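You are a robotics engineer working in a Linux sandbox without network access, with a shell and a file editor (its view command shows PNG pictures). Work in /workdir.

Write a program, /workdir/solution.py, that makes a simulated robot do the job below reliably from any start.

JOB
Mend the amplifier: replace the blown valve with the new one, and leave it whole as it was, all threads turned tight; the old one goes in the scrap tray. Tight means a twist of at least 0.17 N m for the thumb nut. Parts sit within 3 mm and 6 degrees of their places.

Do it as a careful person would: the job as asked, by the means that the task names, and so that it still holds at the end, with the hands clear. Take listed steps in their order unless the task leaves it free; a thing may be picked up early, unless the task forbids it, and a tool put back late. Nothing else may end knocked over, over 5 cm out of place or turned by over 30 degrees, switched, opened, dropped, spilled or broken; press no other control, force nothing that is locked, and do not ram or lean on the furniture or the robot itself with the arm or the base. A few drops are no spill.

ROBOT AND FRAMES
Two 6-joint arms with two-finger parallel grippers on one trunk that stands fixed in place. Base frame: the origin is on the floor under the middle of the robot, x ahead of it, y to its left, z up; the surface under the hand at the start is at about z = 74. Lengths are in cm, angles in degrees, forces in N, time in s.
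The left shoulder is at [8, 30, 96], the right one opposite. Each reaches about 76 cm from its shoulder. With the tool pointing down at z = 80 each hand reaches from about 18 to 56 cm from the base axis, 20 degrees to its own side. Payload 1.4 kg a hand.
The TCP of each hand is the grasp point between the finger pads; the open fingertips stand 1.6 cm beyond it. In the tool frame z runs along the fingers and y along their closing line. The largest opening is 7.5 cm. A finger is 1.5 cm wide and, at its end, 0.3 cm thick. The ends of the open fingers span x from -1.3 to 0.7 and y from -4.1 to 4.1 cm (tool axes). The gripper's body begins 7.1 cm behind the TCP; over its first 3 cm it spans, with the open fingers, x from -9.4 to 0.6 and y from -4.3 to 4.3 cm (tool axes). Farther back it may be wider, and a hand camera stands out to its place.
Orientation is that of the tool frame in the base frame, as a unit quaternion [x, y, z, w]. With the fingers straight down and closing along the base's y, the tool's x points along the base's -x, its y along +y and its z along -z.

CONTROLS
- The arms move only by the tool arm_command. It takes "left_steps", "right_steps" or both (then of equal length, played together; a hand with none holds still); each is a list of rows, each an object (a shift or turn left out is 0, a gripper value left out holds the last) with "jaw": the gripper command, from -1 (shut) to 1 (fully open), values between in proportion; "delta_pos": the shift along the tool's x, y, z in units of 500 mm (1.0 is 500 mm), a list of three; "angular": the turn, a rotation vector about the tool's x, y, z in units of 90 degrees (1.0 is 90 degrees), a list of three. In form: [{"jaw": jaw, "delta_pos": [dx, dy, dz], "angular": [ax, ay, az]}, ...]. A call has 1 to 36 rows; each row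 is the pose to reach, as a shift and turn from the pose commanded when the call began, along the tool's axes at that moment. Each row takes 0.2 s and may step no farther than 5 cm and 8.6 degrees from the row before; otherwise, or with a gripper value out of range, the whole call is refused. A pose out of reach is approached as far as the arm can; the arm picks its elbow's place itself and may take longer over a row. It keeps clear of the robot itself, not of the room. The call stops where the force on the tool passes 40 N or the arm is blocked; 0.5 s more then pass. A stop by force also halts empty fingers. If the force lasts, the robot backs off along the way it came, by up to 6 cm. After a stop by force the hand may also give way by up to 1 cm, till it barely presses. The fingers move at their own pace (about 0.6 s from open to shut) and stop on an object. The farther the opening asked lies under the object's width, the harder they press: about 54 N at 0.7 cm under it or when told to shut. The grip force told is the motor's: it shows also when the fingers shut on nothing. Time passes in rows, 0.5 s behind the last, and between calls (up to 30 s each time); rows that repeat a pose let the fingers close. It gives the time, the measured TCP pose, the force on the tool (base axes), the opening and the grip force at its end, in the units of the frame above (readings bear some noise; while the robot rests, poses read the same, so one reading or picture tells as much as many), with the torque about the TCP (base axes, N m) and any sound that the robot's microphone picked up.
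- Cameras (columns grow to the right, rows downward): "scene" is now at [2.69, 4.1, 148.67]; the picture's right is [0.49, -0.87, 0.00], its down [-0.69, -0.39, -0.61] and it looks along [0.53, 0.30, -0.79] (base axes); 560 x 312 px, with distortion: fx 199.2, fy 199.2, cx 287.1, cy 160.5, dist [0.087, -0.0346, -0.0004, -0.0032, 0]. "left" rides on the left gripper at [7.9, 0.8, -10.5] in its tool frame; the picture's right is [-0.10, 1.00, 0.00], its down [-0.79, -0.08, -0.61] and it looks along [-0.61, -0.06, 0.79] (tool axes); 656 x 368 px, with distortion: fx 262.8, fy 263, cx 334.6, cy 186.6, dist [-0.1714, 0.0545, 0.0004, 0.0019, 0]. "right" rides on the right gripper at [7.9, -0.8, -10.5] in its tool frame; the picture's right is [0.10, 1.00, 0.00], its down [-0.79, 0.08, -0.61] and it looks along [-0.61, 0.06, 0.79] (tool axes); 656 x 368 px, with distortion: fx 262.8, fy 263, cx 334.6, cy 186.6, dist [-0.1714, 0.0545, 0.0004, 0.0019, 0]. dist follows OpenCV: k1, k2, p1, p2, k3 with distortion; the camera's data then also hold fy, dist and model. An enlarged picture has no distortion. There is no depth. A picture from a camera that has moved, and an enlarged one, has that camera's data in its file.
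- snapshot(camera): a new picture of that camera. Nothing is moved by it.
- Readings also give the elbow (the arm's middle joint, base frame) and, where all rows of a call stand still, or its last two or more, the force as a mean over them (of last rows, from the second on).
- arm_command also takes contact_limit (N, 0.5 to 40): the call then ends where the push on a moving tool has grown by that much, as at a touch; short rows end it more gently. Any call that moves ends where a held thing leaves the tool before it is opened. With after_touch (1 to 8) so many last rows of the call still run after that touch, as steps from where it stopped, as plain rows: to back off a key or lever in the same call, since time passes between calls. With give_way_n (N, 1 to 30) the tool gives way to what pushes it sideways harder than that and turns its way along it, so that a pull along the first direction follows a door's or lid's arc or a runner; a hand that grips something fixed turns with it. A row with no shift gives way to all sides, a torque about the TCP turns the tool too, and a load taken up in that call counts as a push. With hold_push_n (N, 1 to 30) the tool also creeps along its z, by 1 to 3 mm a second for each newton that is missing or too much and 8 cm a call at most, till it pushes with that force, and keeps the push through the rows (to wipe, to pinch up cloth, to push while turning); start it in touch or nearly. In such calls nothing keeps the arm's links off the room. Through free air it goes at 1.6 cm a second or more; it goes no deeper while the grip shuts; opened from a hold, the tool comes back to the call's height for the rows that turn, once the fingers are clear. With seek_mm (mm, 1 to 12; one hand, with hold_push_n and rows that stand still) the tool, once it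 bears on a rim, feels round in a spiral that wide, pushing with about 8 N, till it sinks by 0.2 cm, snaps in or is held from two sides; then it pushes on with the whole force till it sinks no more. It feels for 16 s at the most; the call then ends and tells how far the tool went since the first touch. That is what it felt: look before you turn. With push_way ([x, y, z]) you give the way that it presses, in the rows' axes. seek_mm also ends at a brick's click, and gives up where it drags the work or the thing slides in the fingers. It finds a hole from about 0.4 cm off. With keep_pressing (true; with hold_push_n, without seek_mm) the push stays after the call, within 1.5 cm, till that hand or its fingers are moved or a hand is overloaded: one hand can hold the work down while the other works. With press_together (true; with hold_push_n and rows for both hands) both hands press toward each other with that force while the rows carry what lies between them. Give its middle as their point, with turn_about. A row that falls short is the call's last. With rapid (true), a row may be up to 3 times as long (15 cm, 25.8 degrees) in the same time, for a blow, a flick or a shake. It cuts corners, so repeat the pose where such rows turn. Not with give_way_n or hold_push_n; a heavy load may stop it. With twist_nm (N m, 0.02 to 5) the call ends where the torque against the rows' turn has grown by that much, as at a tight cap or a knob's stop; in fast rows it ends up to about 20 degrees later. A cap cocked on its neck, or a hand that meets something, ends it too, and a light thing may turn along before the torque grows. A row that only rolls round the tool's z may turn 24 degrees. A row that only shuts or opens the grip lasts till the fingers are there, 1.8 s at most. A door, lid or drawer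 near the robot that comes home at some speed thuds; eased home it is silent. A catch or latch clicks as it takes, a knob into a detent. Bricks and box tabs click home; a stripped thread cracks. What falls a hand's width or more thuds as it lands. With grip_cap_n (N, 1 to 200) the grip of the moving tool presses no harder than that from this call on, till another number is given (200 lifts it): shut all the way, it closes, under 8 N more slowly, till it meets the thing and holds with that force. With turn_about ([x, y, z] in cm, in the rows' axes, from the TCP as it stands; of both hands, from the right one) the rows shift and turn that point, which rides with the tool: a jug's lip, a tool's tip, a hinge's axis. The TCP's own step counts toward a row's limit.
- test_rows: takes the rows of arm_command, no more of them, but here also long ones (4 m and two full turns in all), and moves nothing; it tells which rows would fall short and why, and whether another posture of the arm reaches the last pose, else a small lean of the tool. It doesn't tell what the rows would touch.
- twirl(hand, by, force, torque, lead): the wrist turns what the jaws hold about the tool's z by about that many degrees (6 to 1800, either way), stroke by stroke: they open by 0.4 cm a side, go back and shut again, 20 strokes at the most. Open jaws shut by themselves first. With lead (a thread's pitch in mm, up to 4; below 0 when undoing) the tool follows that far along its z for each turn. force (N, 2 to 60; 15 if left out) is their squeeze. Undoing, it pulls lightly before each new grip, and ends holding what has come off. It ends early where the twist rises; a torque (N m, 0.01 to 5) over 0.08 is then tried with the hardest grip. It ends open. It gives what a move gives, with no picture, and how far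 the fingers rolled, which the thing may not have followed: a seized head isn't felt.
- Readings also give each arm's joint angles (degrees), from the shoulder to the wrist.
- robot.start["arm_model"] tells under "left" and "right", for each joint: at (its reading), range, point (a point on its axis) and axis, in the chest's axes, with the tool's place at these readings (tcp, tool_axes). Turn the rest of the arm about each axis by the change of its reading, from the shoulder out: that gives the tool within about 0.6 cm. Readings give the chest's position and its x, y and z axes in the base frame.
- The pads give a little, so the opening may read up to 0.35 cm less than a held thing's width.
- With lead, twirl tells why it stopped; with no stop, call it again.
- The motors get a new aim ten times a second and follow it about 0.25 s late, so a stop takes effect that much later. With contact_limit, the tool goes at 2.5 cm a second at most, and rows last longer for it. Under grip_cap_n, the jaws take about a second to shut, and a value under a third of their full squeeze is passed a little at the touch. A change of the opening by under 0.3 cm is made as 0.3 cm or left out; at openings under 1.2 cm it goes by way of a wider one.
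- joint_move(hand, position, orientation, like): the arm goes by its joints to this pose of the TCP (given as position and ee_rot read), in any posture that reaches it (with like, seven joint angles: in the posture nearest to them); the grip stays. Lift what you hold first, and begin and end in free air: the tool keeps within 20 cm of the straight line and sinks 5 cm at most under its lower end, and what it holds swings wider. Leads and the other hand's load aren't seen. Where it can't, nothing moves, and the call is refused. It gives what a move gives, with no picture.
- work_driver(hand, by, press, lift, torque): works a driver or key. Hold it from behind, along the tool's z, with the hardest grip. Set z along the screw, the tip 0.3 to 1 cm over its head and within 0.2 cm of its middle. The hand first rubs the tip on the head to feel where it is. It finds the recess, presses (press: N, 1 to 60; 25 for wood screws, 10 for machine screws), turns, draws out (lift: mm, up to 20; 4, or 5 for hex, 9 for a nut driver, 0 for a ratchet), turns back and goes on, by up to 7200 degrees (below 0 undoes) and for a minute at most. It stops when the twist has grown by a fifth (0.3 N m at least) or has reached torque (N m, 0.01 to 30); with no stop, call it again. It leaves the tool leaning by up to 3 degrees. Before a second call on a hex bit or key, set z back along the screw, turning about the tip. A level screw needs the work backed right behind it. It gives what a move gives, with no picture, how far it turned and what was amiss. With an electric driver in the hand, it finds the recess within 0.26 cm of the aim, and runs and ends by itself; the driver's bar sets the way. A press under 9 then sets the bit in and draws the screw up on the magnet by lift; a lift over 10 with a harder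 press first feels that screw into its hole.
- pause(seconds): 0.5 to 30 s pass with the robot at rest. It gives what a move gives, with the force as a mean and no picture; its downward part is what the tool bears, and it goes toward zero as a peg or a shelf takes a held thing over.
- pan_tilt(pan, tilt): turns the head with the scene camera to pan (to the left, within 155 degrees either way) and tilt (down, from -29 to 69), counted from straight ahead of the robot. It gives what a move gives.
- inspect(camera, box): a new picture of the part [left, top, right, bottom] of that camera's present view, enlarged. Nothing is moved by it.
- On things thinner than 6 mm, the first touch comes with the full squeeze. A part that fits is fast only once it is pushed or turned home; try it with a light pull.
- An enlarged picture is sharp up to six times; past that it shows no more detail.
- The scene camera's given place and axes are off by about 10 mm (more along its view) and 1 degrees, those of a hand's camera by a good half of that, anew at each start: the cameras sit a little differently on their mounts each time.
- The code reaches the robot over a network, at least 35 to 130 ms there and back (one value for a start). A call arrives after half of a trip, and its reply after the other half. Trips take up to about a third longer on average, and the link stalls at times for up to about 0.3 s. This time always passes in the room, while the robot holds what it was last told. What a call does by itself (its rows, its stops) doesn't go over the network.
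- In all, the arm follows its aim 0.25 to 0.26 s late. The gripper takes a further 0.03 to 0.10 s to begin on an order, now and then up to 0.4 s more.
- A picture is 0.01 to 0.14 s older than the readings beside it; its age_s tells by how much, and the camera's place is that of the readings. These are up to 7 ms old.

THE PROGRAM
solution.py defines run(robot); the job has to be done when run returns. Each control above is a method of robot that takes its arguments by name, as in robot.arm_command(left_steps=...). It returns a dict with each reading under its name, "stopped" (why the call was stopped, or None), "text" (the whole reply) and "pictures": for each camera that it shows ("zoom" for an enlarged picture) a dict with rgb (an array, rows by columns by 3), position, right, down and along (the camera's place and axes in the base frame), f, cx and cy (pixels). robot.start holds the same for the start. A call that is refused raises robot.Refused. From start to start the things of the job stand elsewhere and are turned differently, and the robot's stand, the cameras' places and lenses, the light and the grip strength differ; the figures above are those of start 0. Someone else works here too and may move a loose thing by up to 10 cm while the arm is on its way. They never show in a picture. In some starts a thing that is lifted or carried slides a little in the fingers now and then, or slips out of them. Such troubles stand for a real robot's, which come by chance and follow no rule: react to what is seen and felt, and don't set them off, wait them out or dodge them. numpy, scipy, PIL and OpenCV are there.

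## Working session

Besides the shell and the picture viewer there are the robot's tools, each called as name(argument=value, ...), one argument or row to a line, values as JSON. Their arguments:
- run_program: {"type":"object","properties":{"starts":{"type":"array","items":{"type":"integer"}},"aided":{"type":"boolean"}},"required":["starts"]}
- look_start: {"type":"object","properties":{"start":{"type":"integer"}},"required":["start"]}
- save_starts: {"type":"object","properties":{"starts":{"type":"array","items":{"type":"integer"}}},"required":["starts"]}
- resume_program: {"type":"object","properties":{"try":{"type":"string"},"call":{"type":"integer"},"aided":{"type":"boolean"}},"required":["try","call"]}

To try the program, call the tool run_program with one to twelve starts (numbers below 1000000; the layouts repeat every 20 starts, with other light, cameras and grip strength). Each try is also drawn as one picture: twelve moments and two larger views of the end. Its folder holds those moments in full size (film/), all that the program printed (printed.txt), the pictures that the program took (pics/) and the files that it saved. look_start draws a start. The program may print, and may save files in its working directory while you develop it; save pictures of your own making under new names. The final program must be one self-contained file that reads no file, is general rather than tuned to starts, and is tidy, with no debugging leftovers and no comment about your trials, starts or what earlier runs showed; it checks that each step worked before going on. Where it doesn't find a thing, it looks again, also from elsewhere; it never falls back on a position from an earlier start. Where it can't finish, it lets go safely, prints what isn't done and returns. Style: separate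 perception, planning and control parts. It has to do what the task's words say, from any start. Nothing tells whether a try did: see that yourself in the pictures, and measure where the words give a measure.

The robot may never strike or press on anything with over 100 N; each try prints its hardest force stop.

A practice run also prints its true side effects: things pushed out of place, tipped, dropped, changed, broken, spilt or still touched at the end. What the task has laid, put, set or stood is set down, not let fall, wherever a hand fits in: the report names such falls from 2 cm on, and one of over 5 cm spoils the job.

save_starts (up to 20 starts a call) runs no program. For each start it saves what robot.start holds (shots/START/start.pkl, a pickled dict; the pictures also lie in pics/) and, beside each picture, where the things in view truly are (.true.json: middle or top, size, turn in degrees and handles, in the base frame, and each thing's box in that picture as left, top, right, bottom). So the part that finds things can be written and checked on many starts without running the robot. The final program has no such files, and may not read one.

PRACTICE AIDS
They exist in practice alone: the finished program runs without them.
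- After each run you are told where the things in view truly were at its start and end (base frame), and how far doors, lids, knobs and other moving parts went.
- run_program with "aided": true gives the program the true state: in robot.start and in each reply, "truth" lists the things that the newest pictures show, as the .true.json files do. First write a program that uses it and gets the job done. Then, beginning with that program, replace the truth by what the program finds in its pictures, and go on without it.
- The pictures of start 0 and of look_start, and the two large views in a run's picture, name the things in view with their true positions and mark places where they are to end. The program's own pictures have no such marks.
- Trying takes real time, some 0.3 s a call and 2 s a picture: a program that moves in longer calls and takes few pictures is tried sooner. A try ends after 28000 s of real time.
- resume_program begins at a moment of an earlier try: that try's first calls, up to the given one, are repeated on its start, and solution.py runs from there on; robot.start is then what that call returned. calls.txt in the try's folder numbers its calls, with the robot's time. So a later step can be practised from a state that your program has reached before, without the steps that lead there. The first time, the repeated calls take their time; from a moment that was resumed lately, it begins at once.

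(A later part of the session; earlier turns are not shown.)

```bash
        self.survey([world.chassis, world.tray, world.new_valve], [world.stand])
        self.planner.allot_spots()

    def wrench_for(self, nut, hold=None):
        hold, low, high = required(self.planner.strokes(nut, hold), "turn the thumb nut")
        wrench = Wrench(self.arms[hold.hand], self.world.chassis, nut, hold.grasp, low, high)
        if self.world.fitted(nut):
            wrench.height = nut.offset[2, 3] - nut.seat[2, 3]
            if not any(self.grasp(nut, hold, wrench.nut_pose()) for _ in range(2)):
                raise Trouble("the amplifier has moved")
        return wrench

    def unscrew(self, nut):
        wrench = self.wrench_for(nut)
        arm, turns = wrench.arm, wrench.height / wrench.PITCH
        if turns == 0:
            self.learn_bias(arm, nut)
        turns += wrench.stroke(wrench.middle, wrench.high, wrench.FIRM)
        for count in itertools.count():
            if count % 5 == 0:
                self.sight_amplifier(arm.hand)
            turns += wrench.stroke(wrench.low, wrench.high, wrench.FIRM if count < 2 else 30)
            if turns > 6.2:
                turns += wrench.stroke(wrench.low, wrench.middle, 30)
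                pose = inverse(arm.pose) @ nut.pose
                if wrench.comes_off():
                    self.take_over(arm, nut, arm.pose @ pose)
                    arm.move(raised(arm.pose, HOVER - 1), step=1)
                    return
            if turns > 14:
                raise Trouble("the thumb nut does not come off")

    def take_off(self, part):
        if part.carrier is None:
            return
        if part in self.world.nuts and self.world.fitted(part):
            self.unscrew(part)
        if part not in self.planner.spots or self.planner.transfer(part, self.planner.spot(part)) is None:
            self.planner.allot_spots()
        arm, pose = self.bring(part, lambda: required(self.planner.spot(part), f"put the {part.name} aside"))
        self.holds[part] = Hold(arm.hand, part.grasp)
        self.travel(arm, raised(pose @ inverse(part.offset), HOVER))
        self.sight_load(arm, part)
        self.set_down(arm, part, pose)
        part.put(level(part.pose))
        self.sight(arm.hand, part)

    def scrap(self, valve):
        tray = self.world.tray
        for _ in range(3):
            arm, pose = self.bring(valve, self.planner.in_tray)
            in_tray, before = inverse(tray.pose) @ pose, tray.pose
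            self.travel(arm, raised(pose @ inverse(valve.offset), HOVER))
            self.sight("scene", tray)
            if gap(before, tray.pose)[0] < 1.2:
                break
        self.sight_load(arm, valve)
        self.set_down(arm, valve, tray.pose @ in_tray)
        self.rest(arm)
        if not self.world.tray_is_filled(self.picture_of("scene", tray)):
            valve.lose()
            raise Trouble("the blown valve is not in the tray")
        self.world.things.remove(valve)

    def fit_part(self, part):
        handling, arm = HANDLING[part.name], None
        if not self.world.fitted(part):
            place = self.planner.socket if part is self.world.new_valve else lambda: self.planner.seat(part)
            arm, pose = self.bring(part, place, self.holds.get(part))
            self.mate(arm, part, pose)
            if handling.snaps and angle_between(arm.pose[:3, 2], -UP) > 33:
                self.release(arm, part, self.world.chassis)
                arm = None
        if handling.snaps:
            while arm is None:
                hold, pose = required(self.planner.pressing(part), f"press the {part.name} home")
                arm = self.arms[hold.hand] if self.grasp(part, hold, pose) else None
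            self.press_home(arm, part)
        if arm:
            self.release(arm, part, self.world.chassis)
            self.check_seated(arm, part)

    def fit_nut(self, nut):
        if self.world.fitted(nut):
            wrench = self.wrench_for(nut)
        else:
            arm, _ = self.bring(nut, lambda: self.planner.seat(nut), self.holds.get(nut))
            wrench = self.wrench_for(nut, Hold(arm.hand, nut.grasp))
            self.mate(arm, nut, wrench.nut_pose(), wrench.FREE)
            wrench.height = wrench.FREE
        arm, needed = wrench.arm, wrench.height / wrench.PITCH + 0.3
        turns = wrench.stroke(wrench.middle, wrench.low, wrench.GENTLE)
        for count in itertools.count():
            if count % 5 == 0:
                self.sight_amplifier(arm.hand)
            if turns > needed and all(wrench.twist(force) > least for force, least in ((35, 0.13), (54, 0.2), (54, 0.2))):
                break
            if turns > 13:
                raise Trouble("the thumb nut does not get tight")
            turns += wrench.stroke(wrench.high, wrench.low, wrench.GENTLE)
        self.release(arm, nut, self.world.chassis)
        nut.offset = nut.seat

    def finish(self, _):
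        for arm in self.arms.values():
            self.rest(arm)
        self.rig.overview(0.0)
        if not self.sight_amplifier("scene"):
            raise Trouble("the amplifier does not look as it did")

    def back_off(self):
        """Note what has slipped, open the hands that carry nothing, and get them into free air."""
        for arm in self.arms.values():
            thing = self.world.load(arm)
            if thing and not arm.grips(HANDLING[thing.name].width):
                thing.lose()
            if self.world.load(arm) is None and arm.reading("gripper_force") > 4:
                arm.relax()
                arm.open(min(Arm.OPEN, max(arm.opening + 1.3, 3.5)))
        for arm in sorted(self.arms.values(), key=lambda one: self.world.load(one) is not None):
            arm.move(self.planner.way_out(arm), step=1.0)
            if self.world.load(arm) is None:
                self.rest(arm)

    def recover(self, thing):
        """After a trouble, look at everything afresh."""
        self.back_off()
        world = self.world
        if thing and not thing.known and thing.seat is not None and world.chassis.known:
            self.rig.overview(0.0)
            seat = world.chassis.pose @ thing.seat
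            if np.linalg.norm((thing.pose - seat)[:2, 3]) < 2:
                if world.fit_seated(self.picture_of("scene", thing, seat), thing).support > 0.7:
                    thing.put(seat, world.chassis)
        lost = [one for one in world.things if not one.known and one.carrier is None and one is not world.stand]
        self.survey([world.chassis, *lost])

    def give_up(self):
        """Put down what is in the hands, if there is a way, and move them clear."""
        for action in (self.back_off, self.put_down, self.back_off):
            try:
                action()
            except Trouble as trouble:
                print(f"While letting go: {trouble}.")

    def put_down(self):
        for arm in self.arms.values():
            thing = self.world.load(arm)
            if thing in self.world.covers:
                self.take_off(thing)
            elif thing:
                self.scrap(thing)

    def run(self):
        """Returns the steps that are not done."""
        steps = self.steps()
        self.wake()
        for number, (label, step, thing) in enumerate(steps):
            for attempt in range(self.ATTEMPTS):
                try:
                    if attempt:
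                        self.recover(thing)
                    step(thing)
                    break
                except Trouble as trouble:
                    print(f"While {label}: {trouble}.")
            else:
                self.give_up()
                return [label for label, _, _ in steps[number:]]
        return []


def run(robot):
    undone = Repair(Rig(robot)).run()
    print("Not done: " + "; ".join(undone) + "." if undone else "The amplifier is mended.")
E
sed -i 's/P.transfer(W.old_valve,P.whereabouts(W.old_valve),/P.transfer(W.old_valve,/; s/P.transfer(W.new_valve,P.whereabouts(W.new_valve),P.seat(W.new_valve,76)/P.transfer(W.new_valve,P.socket()/' pl1.py; OMP_NUM_THREADS=1 python3 pl1.py | awk '{print $1, $(NF-3), $NF}' | tr '\n' ';'
```

```text
awk: cmd. line:1: (FILENAME=- FNR=1) fatal: attempt to access field -1
```

```bash
cd /workdir/dev && ls -la && wc -l p*.py && cat mk.sh && cat hooks.py
```

```text
total 376
drwxr-xr-x 3 agent agent  4096 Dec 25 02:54 .
drwxr-xr-x 7 agent agent  4096 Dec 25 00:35 ..
-rw-r--r-- 1 agent agent  5614 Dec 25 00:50 D1.pkl
-rw-r--r-- 1 agent agent   519 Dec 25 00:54 DF.pkl
-rw-r--r-- 1 agent agent 11261 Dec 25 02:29 _state.py
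-rw-r--r-- 1 agent agent  3199 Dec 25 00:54 bundle.py
-rw-r--r-- 1 agent agent  1582 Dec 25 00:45 dbg.py
-rw-r--r-- 1 agent agent  1238 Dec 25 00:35 e1.py
-rw-r--r-- 1 agent agent  1270 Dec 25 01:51 e10.py
-rw-r--r-- 1 agent agent  1143 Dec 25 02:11 e11.py
-rw-r--r-- 1 agent agent  1369 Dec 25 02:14 e12.py
-rw-r--r-- 1 agent agent   916 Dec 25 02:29 e13.py
-rw-r--r-- 1 agent agent  1356 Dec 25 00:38 e2.py
-rw-r--r-- 1 agent agent   933 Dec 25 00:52 e3.py
-rw-r--r-- 1 agent agent  1025 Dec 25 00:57 e4.py
-rw-r--r-- 1 agent agent  1296 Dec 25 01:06 e5.py
-rw-r--r-- 1 agent agent  1315 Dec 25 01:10 e6.py
-rw-r--r-- 1 agent agent  3099 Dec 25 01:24 e7.py
-rw-r--r-- 1 agent agent  1746 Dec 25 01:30 e8.py
-rw-r--r-- 1 agent agent  3591 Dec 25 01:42 e9.py
-rw-r--r-- 1 agent agent  5859 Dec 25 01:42 ex.py
-rw-r--r-- 1 agent agent  1135 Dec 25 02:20 f1.py
-rw-r--r-- 1 agent agent  2482 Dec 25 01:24 hooks.py
-rw-r--r-- 1 agent agent   580 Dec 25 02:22 ld.py
-rw-r--r-- 1 agent agent  3394 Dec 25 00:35 lib0.py
-rw-r--r-- 1 agent agent  2113 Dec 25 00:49 m1.py
-rw-r--r-- 1 agent agent  1228 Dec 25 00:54 m2.py
-rw-r--r-- 1 agent agent  2133 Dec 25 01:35 m3.py
-rwxr-xr-x 1 agent agent   214 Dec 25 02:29 mk.sh
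-rwxr-xr-x 1 agent agent   125 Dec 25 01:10 mkr.sh
drwxr-xr-x 2 agent agent  4096 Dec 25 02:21 old
-rw-r--r-- 1 agent agent  4084 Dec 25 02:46 p0_geometry.py
-rw-r--r-- 1 agent agent  2828 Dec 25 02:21 p1_arm.py
-rw-r--r-- 1 agent agent 20555 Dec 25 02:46 p2_fit.py
-rw-r--r-- 1 agent agent  8768 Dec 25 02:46 p2b_search.py
-rw-r--r-- 1 agent agent  6109 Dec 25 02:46 p3_models.py
-rw-r--r-- 1 agent agent  5514 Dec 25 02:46 p4_calib.py
-rw-r--r-- 1 agent agent  7956 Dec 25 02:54 p5_control.py
-rw-r--r-- 1 agent agent  8747 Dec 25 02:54 p6_world.py
-rw-r--r-- 1 agent agent 25643 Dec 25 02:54 p7_plan.py
-rw-r--r-- 1 agent agent 28551 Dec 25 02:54 p8_skills.py
-rw-r--r-- 1 agent agent  1901 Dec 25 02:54 pl1.py
-rw-r--r-- 1 agent agent  4282 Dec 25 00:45 poses5.pkl
-rw-r--r-- 1 agent agent  1270 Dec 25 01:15 rect.py
-rw-r--r-- 1 agent agent  1304 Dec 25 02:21 st1.py
-rw-r--r-- 1 agent agent  2239 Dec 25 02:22 st2.py
-rw-r--r-- 1 agent agent  1069 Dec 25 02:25 st3.py
-rw-r--r-- 1 agent agent  1416 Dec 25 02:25 st4.py
-rw-r--r-- 1 agent agent  1360 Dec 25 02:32 st5.py
-rw-r--r-- 1 agent agent   475 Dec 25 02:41 st6.py
-rw-r--r-- 1 agent agent 10891 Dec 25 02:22 survey.pkl
-rw-r--r-- 1 agent agent   659 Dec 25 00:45 t1.py
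-rw-r--r-- 1 agent agent   342 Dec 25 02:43 t10.py
-rw-r--r-- 1 agent agent   559 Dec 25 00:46 t2.py
-rw-r--r-- 1 agent agent   864 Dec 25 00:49 t3.py
-rw-r--r-- 1 agent agent  2128 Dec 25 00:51 t4.py
-rw-r--r-- 1 agent agent  1306 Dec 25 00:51 t5.py
-rw-r--r-- 1 agent agent  1899 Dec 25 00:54 t6.py
-rw-r--r-- 1 agent agent   783 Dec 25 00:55 t7.py
-rw-r--r-- 1 agent agent   922 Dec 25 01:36 t8.py
-rw-r--r-- 1 agent agent  1314 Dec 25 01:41 t9.py
-rw-r--r-- 1 agent agent   484 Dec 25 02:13 v1.py
-rw-r--r-- 1 agent agent   400 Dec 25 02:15 v2.py
   140 p0_geometry.py
    60 p1_arm.py
   416 p2_fit.py
   151 p2b_search.py
   126 p3_models.py
   113 p4_calib.py
   176 p5_control.py
   168 p6_world.py
   501 p7_plan.py
   612 p8_skills.py
    28 pl1.py
  2491 total
#!/bin/bash
cd /workdir/dev; cat p0_geometry.py p1_arm.py p2_fit.py p3_models.py p2b_search.py p4_calib.py p5_control.py hooks.py ex.py "$@" > ../solution.py; python3 -c "exec(open('../solution.py').read())"; date


# ---- development hooks ----
import pickle,time,traceback
np.set_printoptions(precision=2,suppress=True,linewidth=170)
LOG=[]; VIEWS=[]
_call=Rig.call
def _logged(self,name,**k):
    r=_call(self,name,**k)
    LOG.append((name,k,{a:b for a,b in r.items() if a!='pictures'}))
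    self.ncall=len(LOG)
    if r.get('stopped'): print('   [%d] stopped: %s'%(len(LOG),r['stopped']))
    if 'out of reach' in r.get('text',''): print('   [%d] OUT OF REACH'%len(LOG),[l for l in r['text'].split('\n') if 'out of reach' in l][0][50:200])
    for a in r:
        if 'sound' in a or 'heard' in a or 'microphone' in a: print('   [%d]'%len(LOG),a,r[a])
    return r
Rig.call=_logged
_pic=Rig.picture
def _logpic(self,camera,*a,**k):
    v=_pic(self,camera,*a,**k); v.n=len(LOG)
    VIEWS.append(dict(n=len(LOG),rgb=v.rgb.astype(np.uint8),f=v.f,centre=v.centre,pose=v.pose.copy(),reported=v.reported,camera=camera,joints=v.joints,
        tools={h:a.pose for h,a in self.arms.items()},openings={h:a.opening for h,a in self.arms.items()},amp=self.calibration.amplifier,mount=dict(self.calibration.mount),truth=LOG[-1][2].get('truth')))
    return v
Rig.picture=_logpic
def tw(T):
    t=to_twist(T); return np.r_[t[:3],np.degrees(t[3:])]
def true(r,name): return [t for t in r.get('truth',[]) if t['name']==name and 'centre' in t]
def dump(): pickle.dump((LOG,VIEWS),open('log.pkl','wb'))
def extra(r): return [l for l in r['text'].split('\n') if not l.startswith(('left_','right_','chest','head','time_s','left joints','right joints'))]
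def run(robot):
    try: experiment(robot)
    except Exception: traceback.print_exc(file=__import__('sys').stdout)
    dump()
import base64,copy,zlib
def save_state(g,name,**more):
    d=dict(cal=g.calibration.__dict__,aims={h:a.aim for h,a in g.arms.items()},droops={h:a.droop for h,a in g.arms.items()},more=more,
           lenses={k:{a:(b if a!='rgb' else b.shape) for a,b in v.items()} for k,v in g.lenses.items()})
    open('state_%s.txt'%name,'w').write(base64.b64encode(zlib.compress(pickle.dumps(d))).decode()); print('STATE',name,'at call',len(LOG))
def load_state(robot,text):
    d=pickle.loads(zlib.decompress(base64.b64decode(text)))
    robot.start.setdefault('pictures',{}); g=Rig(robot); g.calibration.__dict__.update(d['cal'])
    g.lenses={k:{a:(b if a!='rgb' else np.zeros(b,np.uint8)) for a,b in v.items()} for k,v in d['lenses'].items()}
    for h,a in g.arms.items(): a.aim=d['aims'][h]; a.droop=d['droops'][h]
    return g,d['more']
```

```bash
cd /workdir/dev && cat p0_geometry.py p1_arm.py p5_control.py
```

```text
import itertools
from dataclasses import dataclass
from functools import cached_property

import cv2
import numpy as np
from scipy import ndimage
from scipy.sparse.csgraph import dijkstra
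from scipy.spatial import ConvexHull
from scipy.spatial.distance import cdist
from scipy.spatial.transform import Rotation

# =============================================================================
# Geometry. Lengths are in cm, angles in degrees unless a name says otherwise.
# A pose is a 4 x 4 matrix, or a stack of them; a twist is [shift, rotation vector in radians].
# =============================================================================

UP = np.array([0.0, 0.0, 1.0])


def unit(v):
    v = np.asarray(v, float)
    return v / np.maximum(np.linalg.norm(v, axis=-1, keepdims=True), 1e-12)


def wrap(angle, period=360.0):
    return (angle + period / 2) % period - period / 2


def bearing(v):
    v = np.asarray(v, float)
    return np.degrees(np.arctan2(v[..., 1], v[..., 0]))


def angle_between(a, b):
    return np.degrees(np.arccos(np.clip((unit(a) * unit(b)).sum(-1), -1, 1)))


def combinations(*values):
    """One flat array for each list of values; together they run through all combinations."""
    return [axis.ravel() for axis in np.meshgrid(*values, indexing="ij")]


def shift(x, y=None, z=None):
    offset = np.asarray(x, float) if y is None else np.stack(np.broadcast_arrays(x, y, z), -1)
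    pose = np.zeros(offset.shape[:-1] + (4, 4)) + np.eye(4)
    pose[..., :3, 3] = offset
    return pose


def turn(rotation_vector):
    pose = np.eye(4)
    pose[:3, :3] = cv2.Rodrigues(np.asarray(rotation_vector, float))[0]
    return pose


def turn_in_plane(angle, first, second):
    pose = np.zeros(np.shape(angle) + (4, 4)) + np.eye(4)
    pose[..., first, first] = pose[..., second, second] = np.cos(np.radians(angle))
    pose[..., second, first] = np.sin(np.radians(angle))
    pose[..., first, second] = -pose[..., second, first]
    return pose


def turn_x(angle):
    return turn_in_plane(angle, 1, 2)


def turn_y(angle):
    return turn_in_plane(angle, 2, 0)


def turn_z(angle):
    return turn_in_plane(angle, 0, 1)


def inverse(pose):
    result = np.zeros_like(pose) + np.eye(4)
    result[..., :3, :3] = np.swapaxes(pose[..., :3, :3], -1, -2)
    result[..., :3, 3:] = -result[..., :3, :3] @ pose[..., :3, 3:]
    return result


def apply(pose, points):
    points = np.asarray(points, float)
    origin = pose[..., :3, 3] if points.ndim == 1 else pose[..., None, :3, 3]
    return points @ np.swapaxes(pose[..., :3, :3], -1, -2) + origin


def raised(pose, height):
    return shift(0, 0, height) @ pose


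def rotation_of(pose):
    return Rotation.from_matrix(pose[:3, :3]).as_rotvec()


def to_twist(pose):
    return np.r_[pose[:3, 3], rotation_of(pose)]


def from_twist(twist):
    return shift(twist[:3]) @ turn(twist[3:])


def frame(origin, z_axis, x_hint):
    """The pose with this origin and z axis whose x axis is nearest to x_hint."""
    z = unit(z_axis)
    y = unit(np.cross(z, x_hint))
    pose = shift(origin)
    pose[:3, :3] = np.column_stack([np.cross(y, z), y, z])
    return pose


def level(pose, height=None):
    """The pose set upright, optionally at a given height."""
    x, y, z = pose[:3, 3]
    return shift(x, y, z if height is None else height) @ turn_z(bearing(pose[:3, 0]))


def gap(a, b):
    """Distance and angle between two poses."""
    twist = to_twist(inverse(a) @ b)
    return np.linalg.norm(twist[:3]), np.degrees(np.linalg.norm(twist[3:]))


def adjoint(pose):
    """Matrix that carries small twists out of the frame `pose`."""
    rotation = pose[:3, :3]
    result = np.zeros((6, 6))
    result[:3, :3] = result[3:, 3:] = rotation
    result[:3, 3:] = np.cross(pose[:3, 3], rotation.T).T
    return result


def spread(pose, shifts, turns):
    """Base-frame covariance of random shifts along and turns about a frame's axes."""
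    sigma = np.r_[np.broadcast_to(shifts, 3), np.radians(np.broadcast_to(turns, 3))]
    root = adjoint(pose) * np.maximum(sigma, 1e-5)
    return root @ root.T


# =============================================================================
# Arm kinematics. Joints: base yaw, shoulder, elbow, wrist pitch, wrist yaw, roll.
# =============================================================================

HANDS = ("left", "right")
SIDE = {"left": 1, "right": -1}
UPPER_ARM, FOREARM, WRIST_LINK, HAND_LENGTH, CRANK = 26.4, (6.0, 24.5), 7.4, 16.63, 4.4
JOINT_RANGE = np.array([[-148, 173], [-88, 118], [2, 175], [-88, 88], [-88, 88], [-118, 118]], float)


def arm_base(hand):
    return np.array([6.0, 30.0 * SIDE[hand], 96.0])


def arm_frames(hand, joints):
    """The frames behind the six joints, then the tool's."""
    yaw, shoulder, elbow, pitch, swing, roll = np.moveaxis(joints, -1, 0)
    links = (shift(arm_base(hand)) @ turn_z(yaw),
             shift(2, 0, 0) @ turn_y(shoulder),
             shift(0, 0, UPPER_ARM) @ turn_y(elbow),
             shift(-FOREARM[0], 0, FOREARM[1]) @ turn_y(pitch),
             shift(0, 0, WRIST_LINK) @ turn_x(-swing),
             turn_z(roll),
             shift(CRANK, 0, HAND_LENGTH))
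    return list(itertools.accumulate(links, np.matmul))


def joint_twists(hand, joints):
    """Base-frame twist of the hand per radian of each joint, as columns."""
    axes = ((2, 1), (1, 1), (1, 1), (1, 1), (0, -1), (2, 1))
    return np.column_stack([sign * adjoint(f)[:, 3 + axis]
                            for f, (axis, sign) in zip(arm_frames(hand, joints), axes)])


def solve_arm(hand, tool):
    """Joint angles for a tool pose, and the stretch that the arm has left (cm)."""
    wrist = apply(tool, (-CRANK, 0, -HAND_LENGTH)) - arm_base(hand)
    yaw = bearing(wrist)
    local = turn_z(-yaw) @ tool
    pitch = wrap(np.degrees(np.arctan2(local[..., 0, 2], local[..., 2, 2])) - 120) + 120
    swing = np.degrees(np.arcsin(np.clip(local[..., 1, 2], -1, 1)))
    roll = bearing((turn_x(swing) @ turn_y(-pitch) @ local)[..., :3, 0])
    out = np.hypot(wrist[..., 0], wrist[..., 1]) - 2 - WRIST_LINK * np.sin(np.radians(pitch))
    up = wrist[..., 2] - WRIST_LINK * np.cos(np.radians(pitch))
    a, b, span = UPPER_ARM, np.hypot(*FOREARM), np.hypot(out, up)
    bend = np.arccos(np.clip((span ** 2 - a * a - b * b) / (2 * a * b), -1, 1))
    shoulder = np.degrees(np.arctan2(out, up) - np.arctan2(b * np.sin(bend), a + b * np.cos(bend)))
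    elbow = np.degrees(bend + np.arctan2(*FOREARM))
    return np.stack([yaw, shoulder, elbow, pitch - shoulder - elbow, swing, roll], -1), a + b - span


def limit_margin(joints):
    return np.minimum(joints - JOINT_RANGE[:, 0], JOINT_RANGE[:, 1] - joints).min(-1)


def tool_pose(point, heading, tilt=0.0, lean=0.0):
    """The tool at `point`: fingers down, then tilted toward `heading` and leaned about it."""
    return shift(point) @ turn_z(heading) @ turn_x(lean) @ turn_y(180 - np.asarray(tilt))


# =============================================================================
# Control: the robot's calls, and moves to true poses
# =============================================================================

class Trouble(Exception):
    """A step did not work."""


class Rig:
    """The robot, its latest readings and its cameras."""

    def __init__(self, robot):
        self.robot, self.readings = robot, dict(robot.start)
        self.lenses, self.sounds = dict(robot.start["pictures"]), ""
        self.calibration = Calibration()
        self.arms = {hand: Arm(self, hand) for hand in HANDS}

    def call(self, name, **arguments):
        before = {hand: arm.joints for hand, arm in self.arms.items()}
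        try:
            reply = getattr(self.robot, name)(**arguments)
        except self.robot.Refused as refusal:
            raise Trouble(f"the robot refused {name}: {refusal}") from refusal
        self.readings.update(reply)
        self.sounds += str(reply.get("heard") or "")
        for hand, arm in self.arms.items():
            if np.abs(arm.joints - before[hand]).max() > 0.15:
                self.calibration.arm_moved(hand, arm.joints - before[hand])
        return reply

    def place_view(self, view):
        view.pose = self.calibration.true_camera(view.camera, view.reported, view.joints)
        return view

    def camera(self, camera):
        if camera == "scene":
            return self.calibration.true_camera(camera, camera_pose(self.lenses[camera]), None)
        return self.arms[camera].pose @ self.calibration.mount[camera]

    def picture(self, camera, points=None, margin=8):
        """A view of the whole field, or enlarged to some base-frame points."""
        lens = self.lenses[camera]
        size = np.array(lens["rgb"].shape[1::-1], float)
        low, high = np.zeros(2), size
        if points is not None:
            local = apply(inverse(self.camera(camera)), points)
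            flat = np.clip(local[:, :2] / np.maximum(local[:, 2:], 1), -1.5, 1.5)
            k1, k2 = lens.get("dist", (0, 0))[:2]
            square = (flat ** 2).sum(1, keepdims=True)
            pixels = lens["f"] * flat * (1 + k1 * square + k2 * square ** 2) + [lens["cx"], lens["cy"]]
            low, high = np.clip(pixels.min(0) - margin, 0, size), np.clip(pixels.max(0) + margin, 0, size)
            half = size * np.clip(((high - low) / size).max(), 1 / 6, 1) / 2
            middle = np.clip((low + high) / 2, half, size - half)
            low, high = middle - half, middle + half
        picture = self.call("inspect", camera=camera, box=[int(v) for v in np.rint(np.r_[low, high])])["pictures"]["zoom"]
        view = View(picture)
        view.camera, view.joints = camera, self.arms[camera].joints if camera in HANDS else None
        return self.place_view(view)

    def overview(self, pan):
        """Turn the head and take a picture of its whole field."""
        self.call("pan_tilt", pan=pan, tilt=57.0)
        self.lenses["scene"] = self.call("snapshot", camera="scene")["pictures"]["scene"]
        return self.picture("scene")


class Arm:
    """One arm. Poses given to it are true ones; `aim` is what its motors were last told."""

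    OPEN = 7.5
    STIFFNESS = np.array([80, 80, 80, 10, 10, 10])  # N m per radian

    def __init__(self, rig, hand):
        self.rig, self.hand = rig, hand
        self.aim = self.read
        self.droop = np.zeros(6)

    def reading(self, name):
        return np.array(self.rig.readings[f"{self.hand}_{name}"], float)

    @property
    def read(self):
        return shift(self.reading("position")) @ turn(Rotation.from_quat(self.reading("ee_rot")).as_rotvec())

    @property
    def joints(self):
        q, side = self.reading("joint angles"), SIDE[self.hand]
        return np.array([-side * q[0], q[1], q[3], q[4], side * (q[5] - 90), -side * q[6]])

    @property
    def true_joints(self):
        return self.joints + self.rig.calibration.joint_errors(self.hand)

    @property
    def pose(self):
        return self.rig.calibration.true_tool(self.hand, self.read, self.joints)

    @property
    def opening(self):
        return float(self.reading("width"))

    def aim_for(self, pose):
        return self.aim_at(self.rig.calibration.joints_for(self.hand, pose) + self.droop)

    def aim_at(self, joints):
        return arm_frames(self.hand, np.clip(joints, JOINT_RANGE[:, 0] + 0.5, JOINT_RANGE[:, 1] - 0.5))[-1]

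    def play(self, aims, opening=None, **options):
        """Send motor poses as rows, with one opening or one for each."""
        openings = opening if isinstance(opening, list) else [opening] * len(aims)
        for first in range(0, len(aims), 36):
            rows = []
            for aim, width in zip(aims[first:first + 36], openings[first:]):
                twist = to_twist(inverse(self.aim) @ aim)
                rows.append({"delta_pos": (twist[:3] / 50).tolist(), "angular": (twist[3:] * 2 / np.pi).tolist()})
                if width is not None:
                    rows[-1]["jaw"] = float(np.clip(2 * width / self.OPEN - 1, -1, 1))
            reply = self.rig.call("arm_command", **{self.hand + "_steps": rows}, **options)
            self.aim = self.read if reply["stopped"] or "out of reach" in reply["text"] else aim
            if reply["stopped"]:
                raise Trouble(f"the {self.hand} arm was stopped ({reply['stopped']})")

    def follow(self, poses, step=3.5, opening=None, rest=0, **options):
        """Go through true poses on straight lines, at most `step` cm a row."""
        aims, last = [], self.aim
        for pose in poses:
            goal = self.aim_for(pose)
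            twist = to_twist(inverse(last) @ goal)
            distance, angle = gap(last, goal)
            count = max(1, int(np.ceil(max(distance / step, angle / 8.2))))
            aims += [last @ from_twist(twist * (i + 1) / count) for i in range(count)]
            last = goal
        self.play(aims + aims[-1:] * rest, opening, **options)

    def move(self, pose, **options):
        self.follow([pose], **options)

    def settle(self, pose, point=(0, 0, 0), distance=0.07, angle=0.5, tries=5):
        """Nudge the joints against their friction till a point of the tool is where `pose` has it."""
        for _ in range(tries):
            now = self.pose
            if np.linalg.norm(apply(now, point) - apply(pose, point)) < distance and gap(now, pose)[1] < angle:
                return
            calibration = self.rig.calibration
            missing = calibration.joints_for(self.hand, pose) - calibration.joints_for(self.hand, now)
            told = solve_arm(self.hand, self.aim)[0] + 0.9 * missing
            self.droop = np.clip(told - calibration.joints_for(self.hand, pose), -1.5, 1.5)
            self.play([self.aim_at(told)])

    def relax(self):
        """Stop pressing on whatever the hand touches."""
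        self.droop = np.zeros(6)
        self.move(self.pose, step=0.5)

    def push(self, pose, point, force):
        """Press down with a force at a base-frame point, without letting the tool leave `pose`."""
        joints = self.rig.calibration.joints_for(self.hand, pose)
        torques = joint_twists(self.hand, joints).T @ np.r_[-force * UP, np.cross(point, -force * UP)] / 100
        told = np.linspace(solve_arm(self.hand, self.aim)[0], joints + np.degrees(torques / self.STIFFNESS), 5)
        self.play([self.aim_at(joints) for joints in told[[1, 2, 3, 4, 4, 4]]])

    def close(self, force):
        self.play([self.aim], 0, grip_cap_n=force)

    def open(self, opening):
        """Open the fingers, and wait till they have let go."""
        for _ in range(3):
            self.play([self.aim], opening)
            if self.opening > opening - 0.45:
                return
        raise Trouble(f"the {self.hand} hand does not open")

    def grips(self, width):
        return abs(self.opening - width) < 0.5 and self.reading("gripper_force") > 4
```

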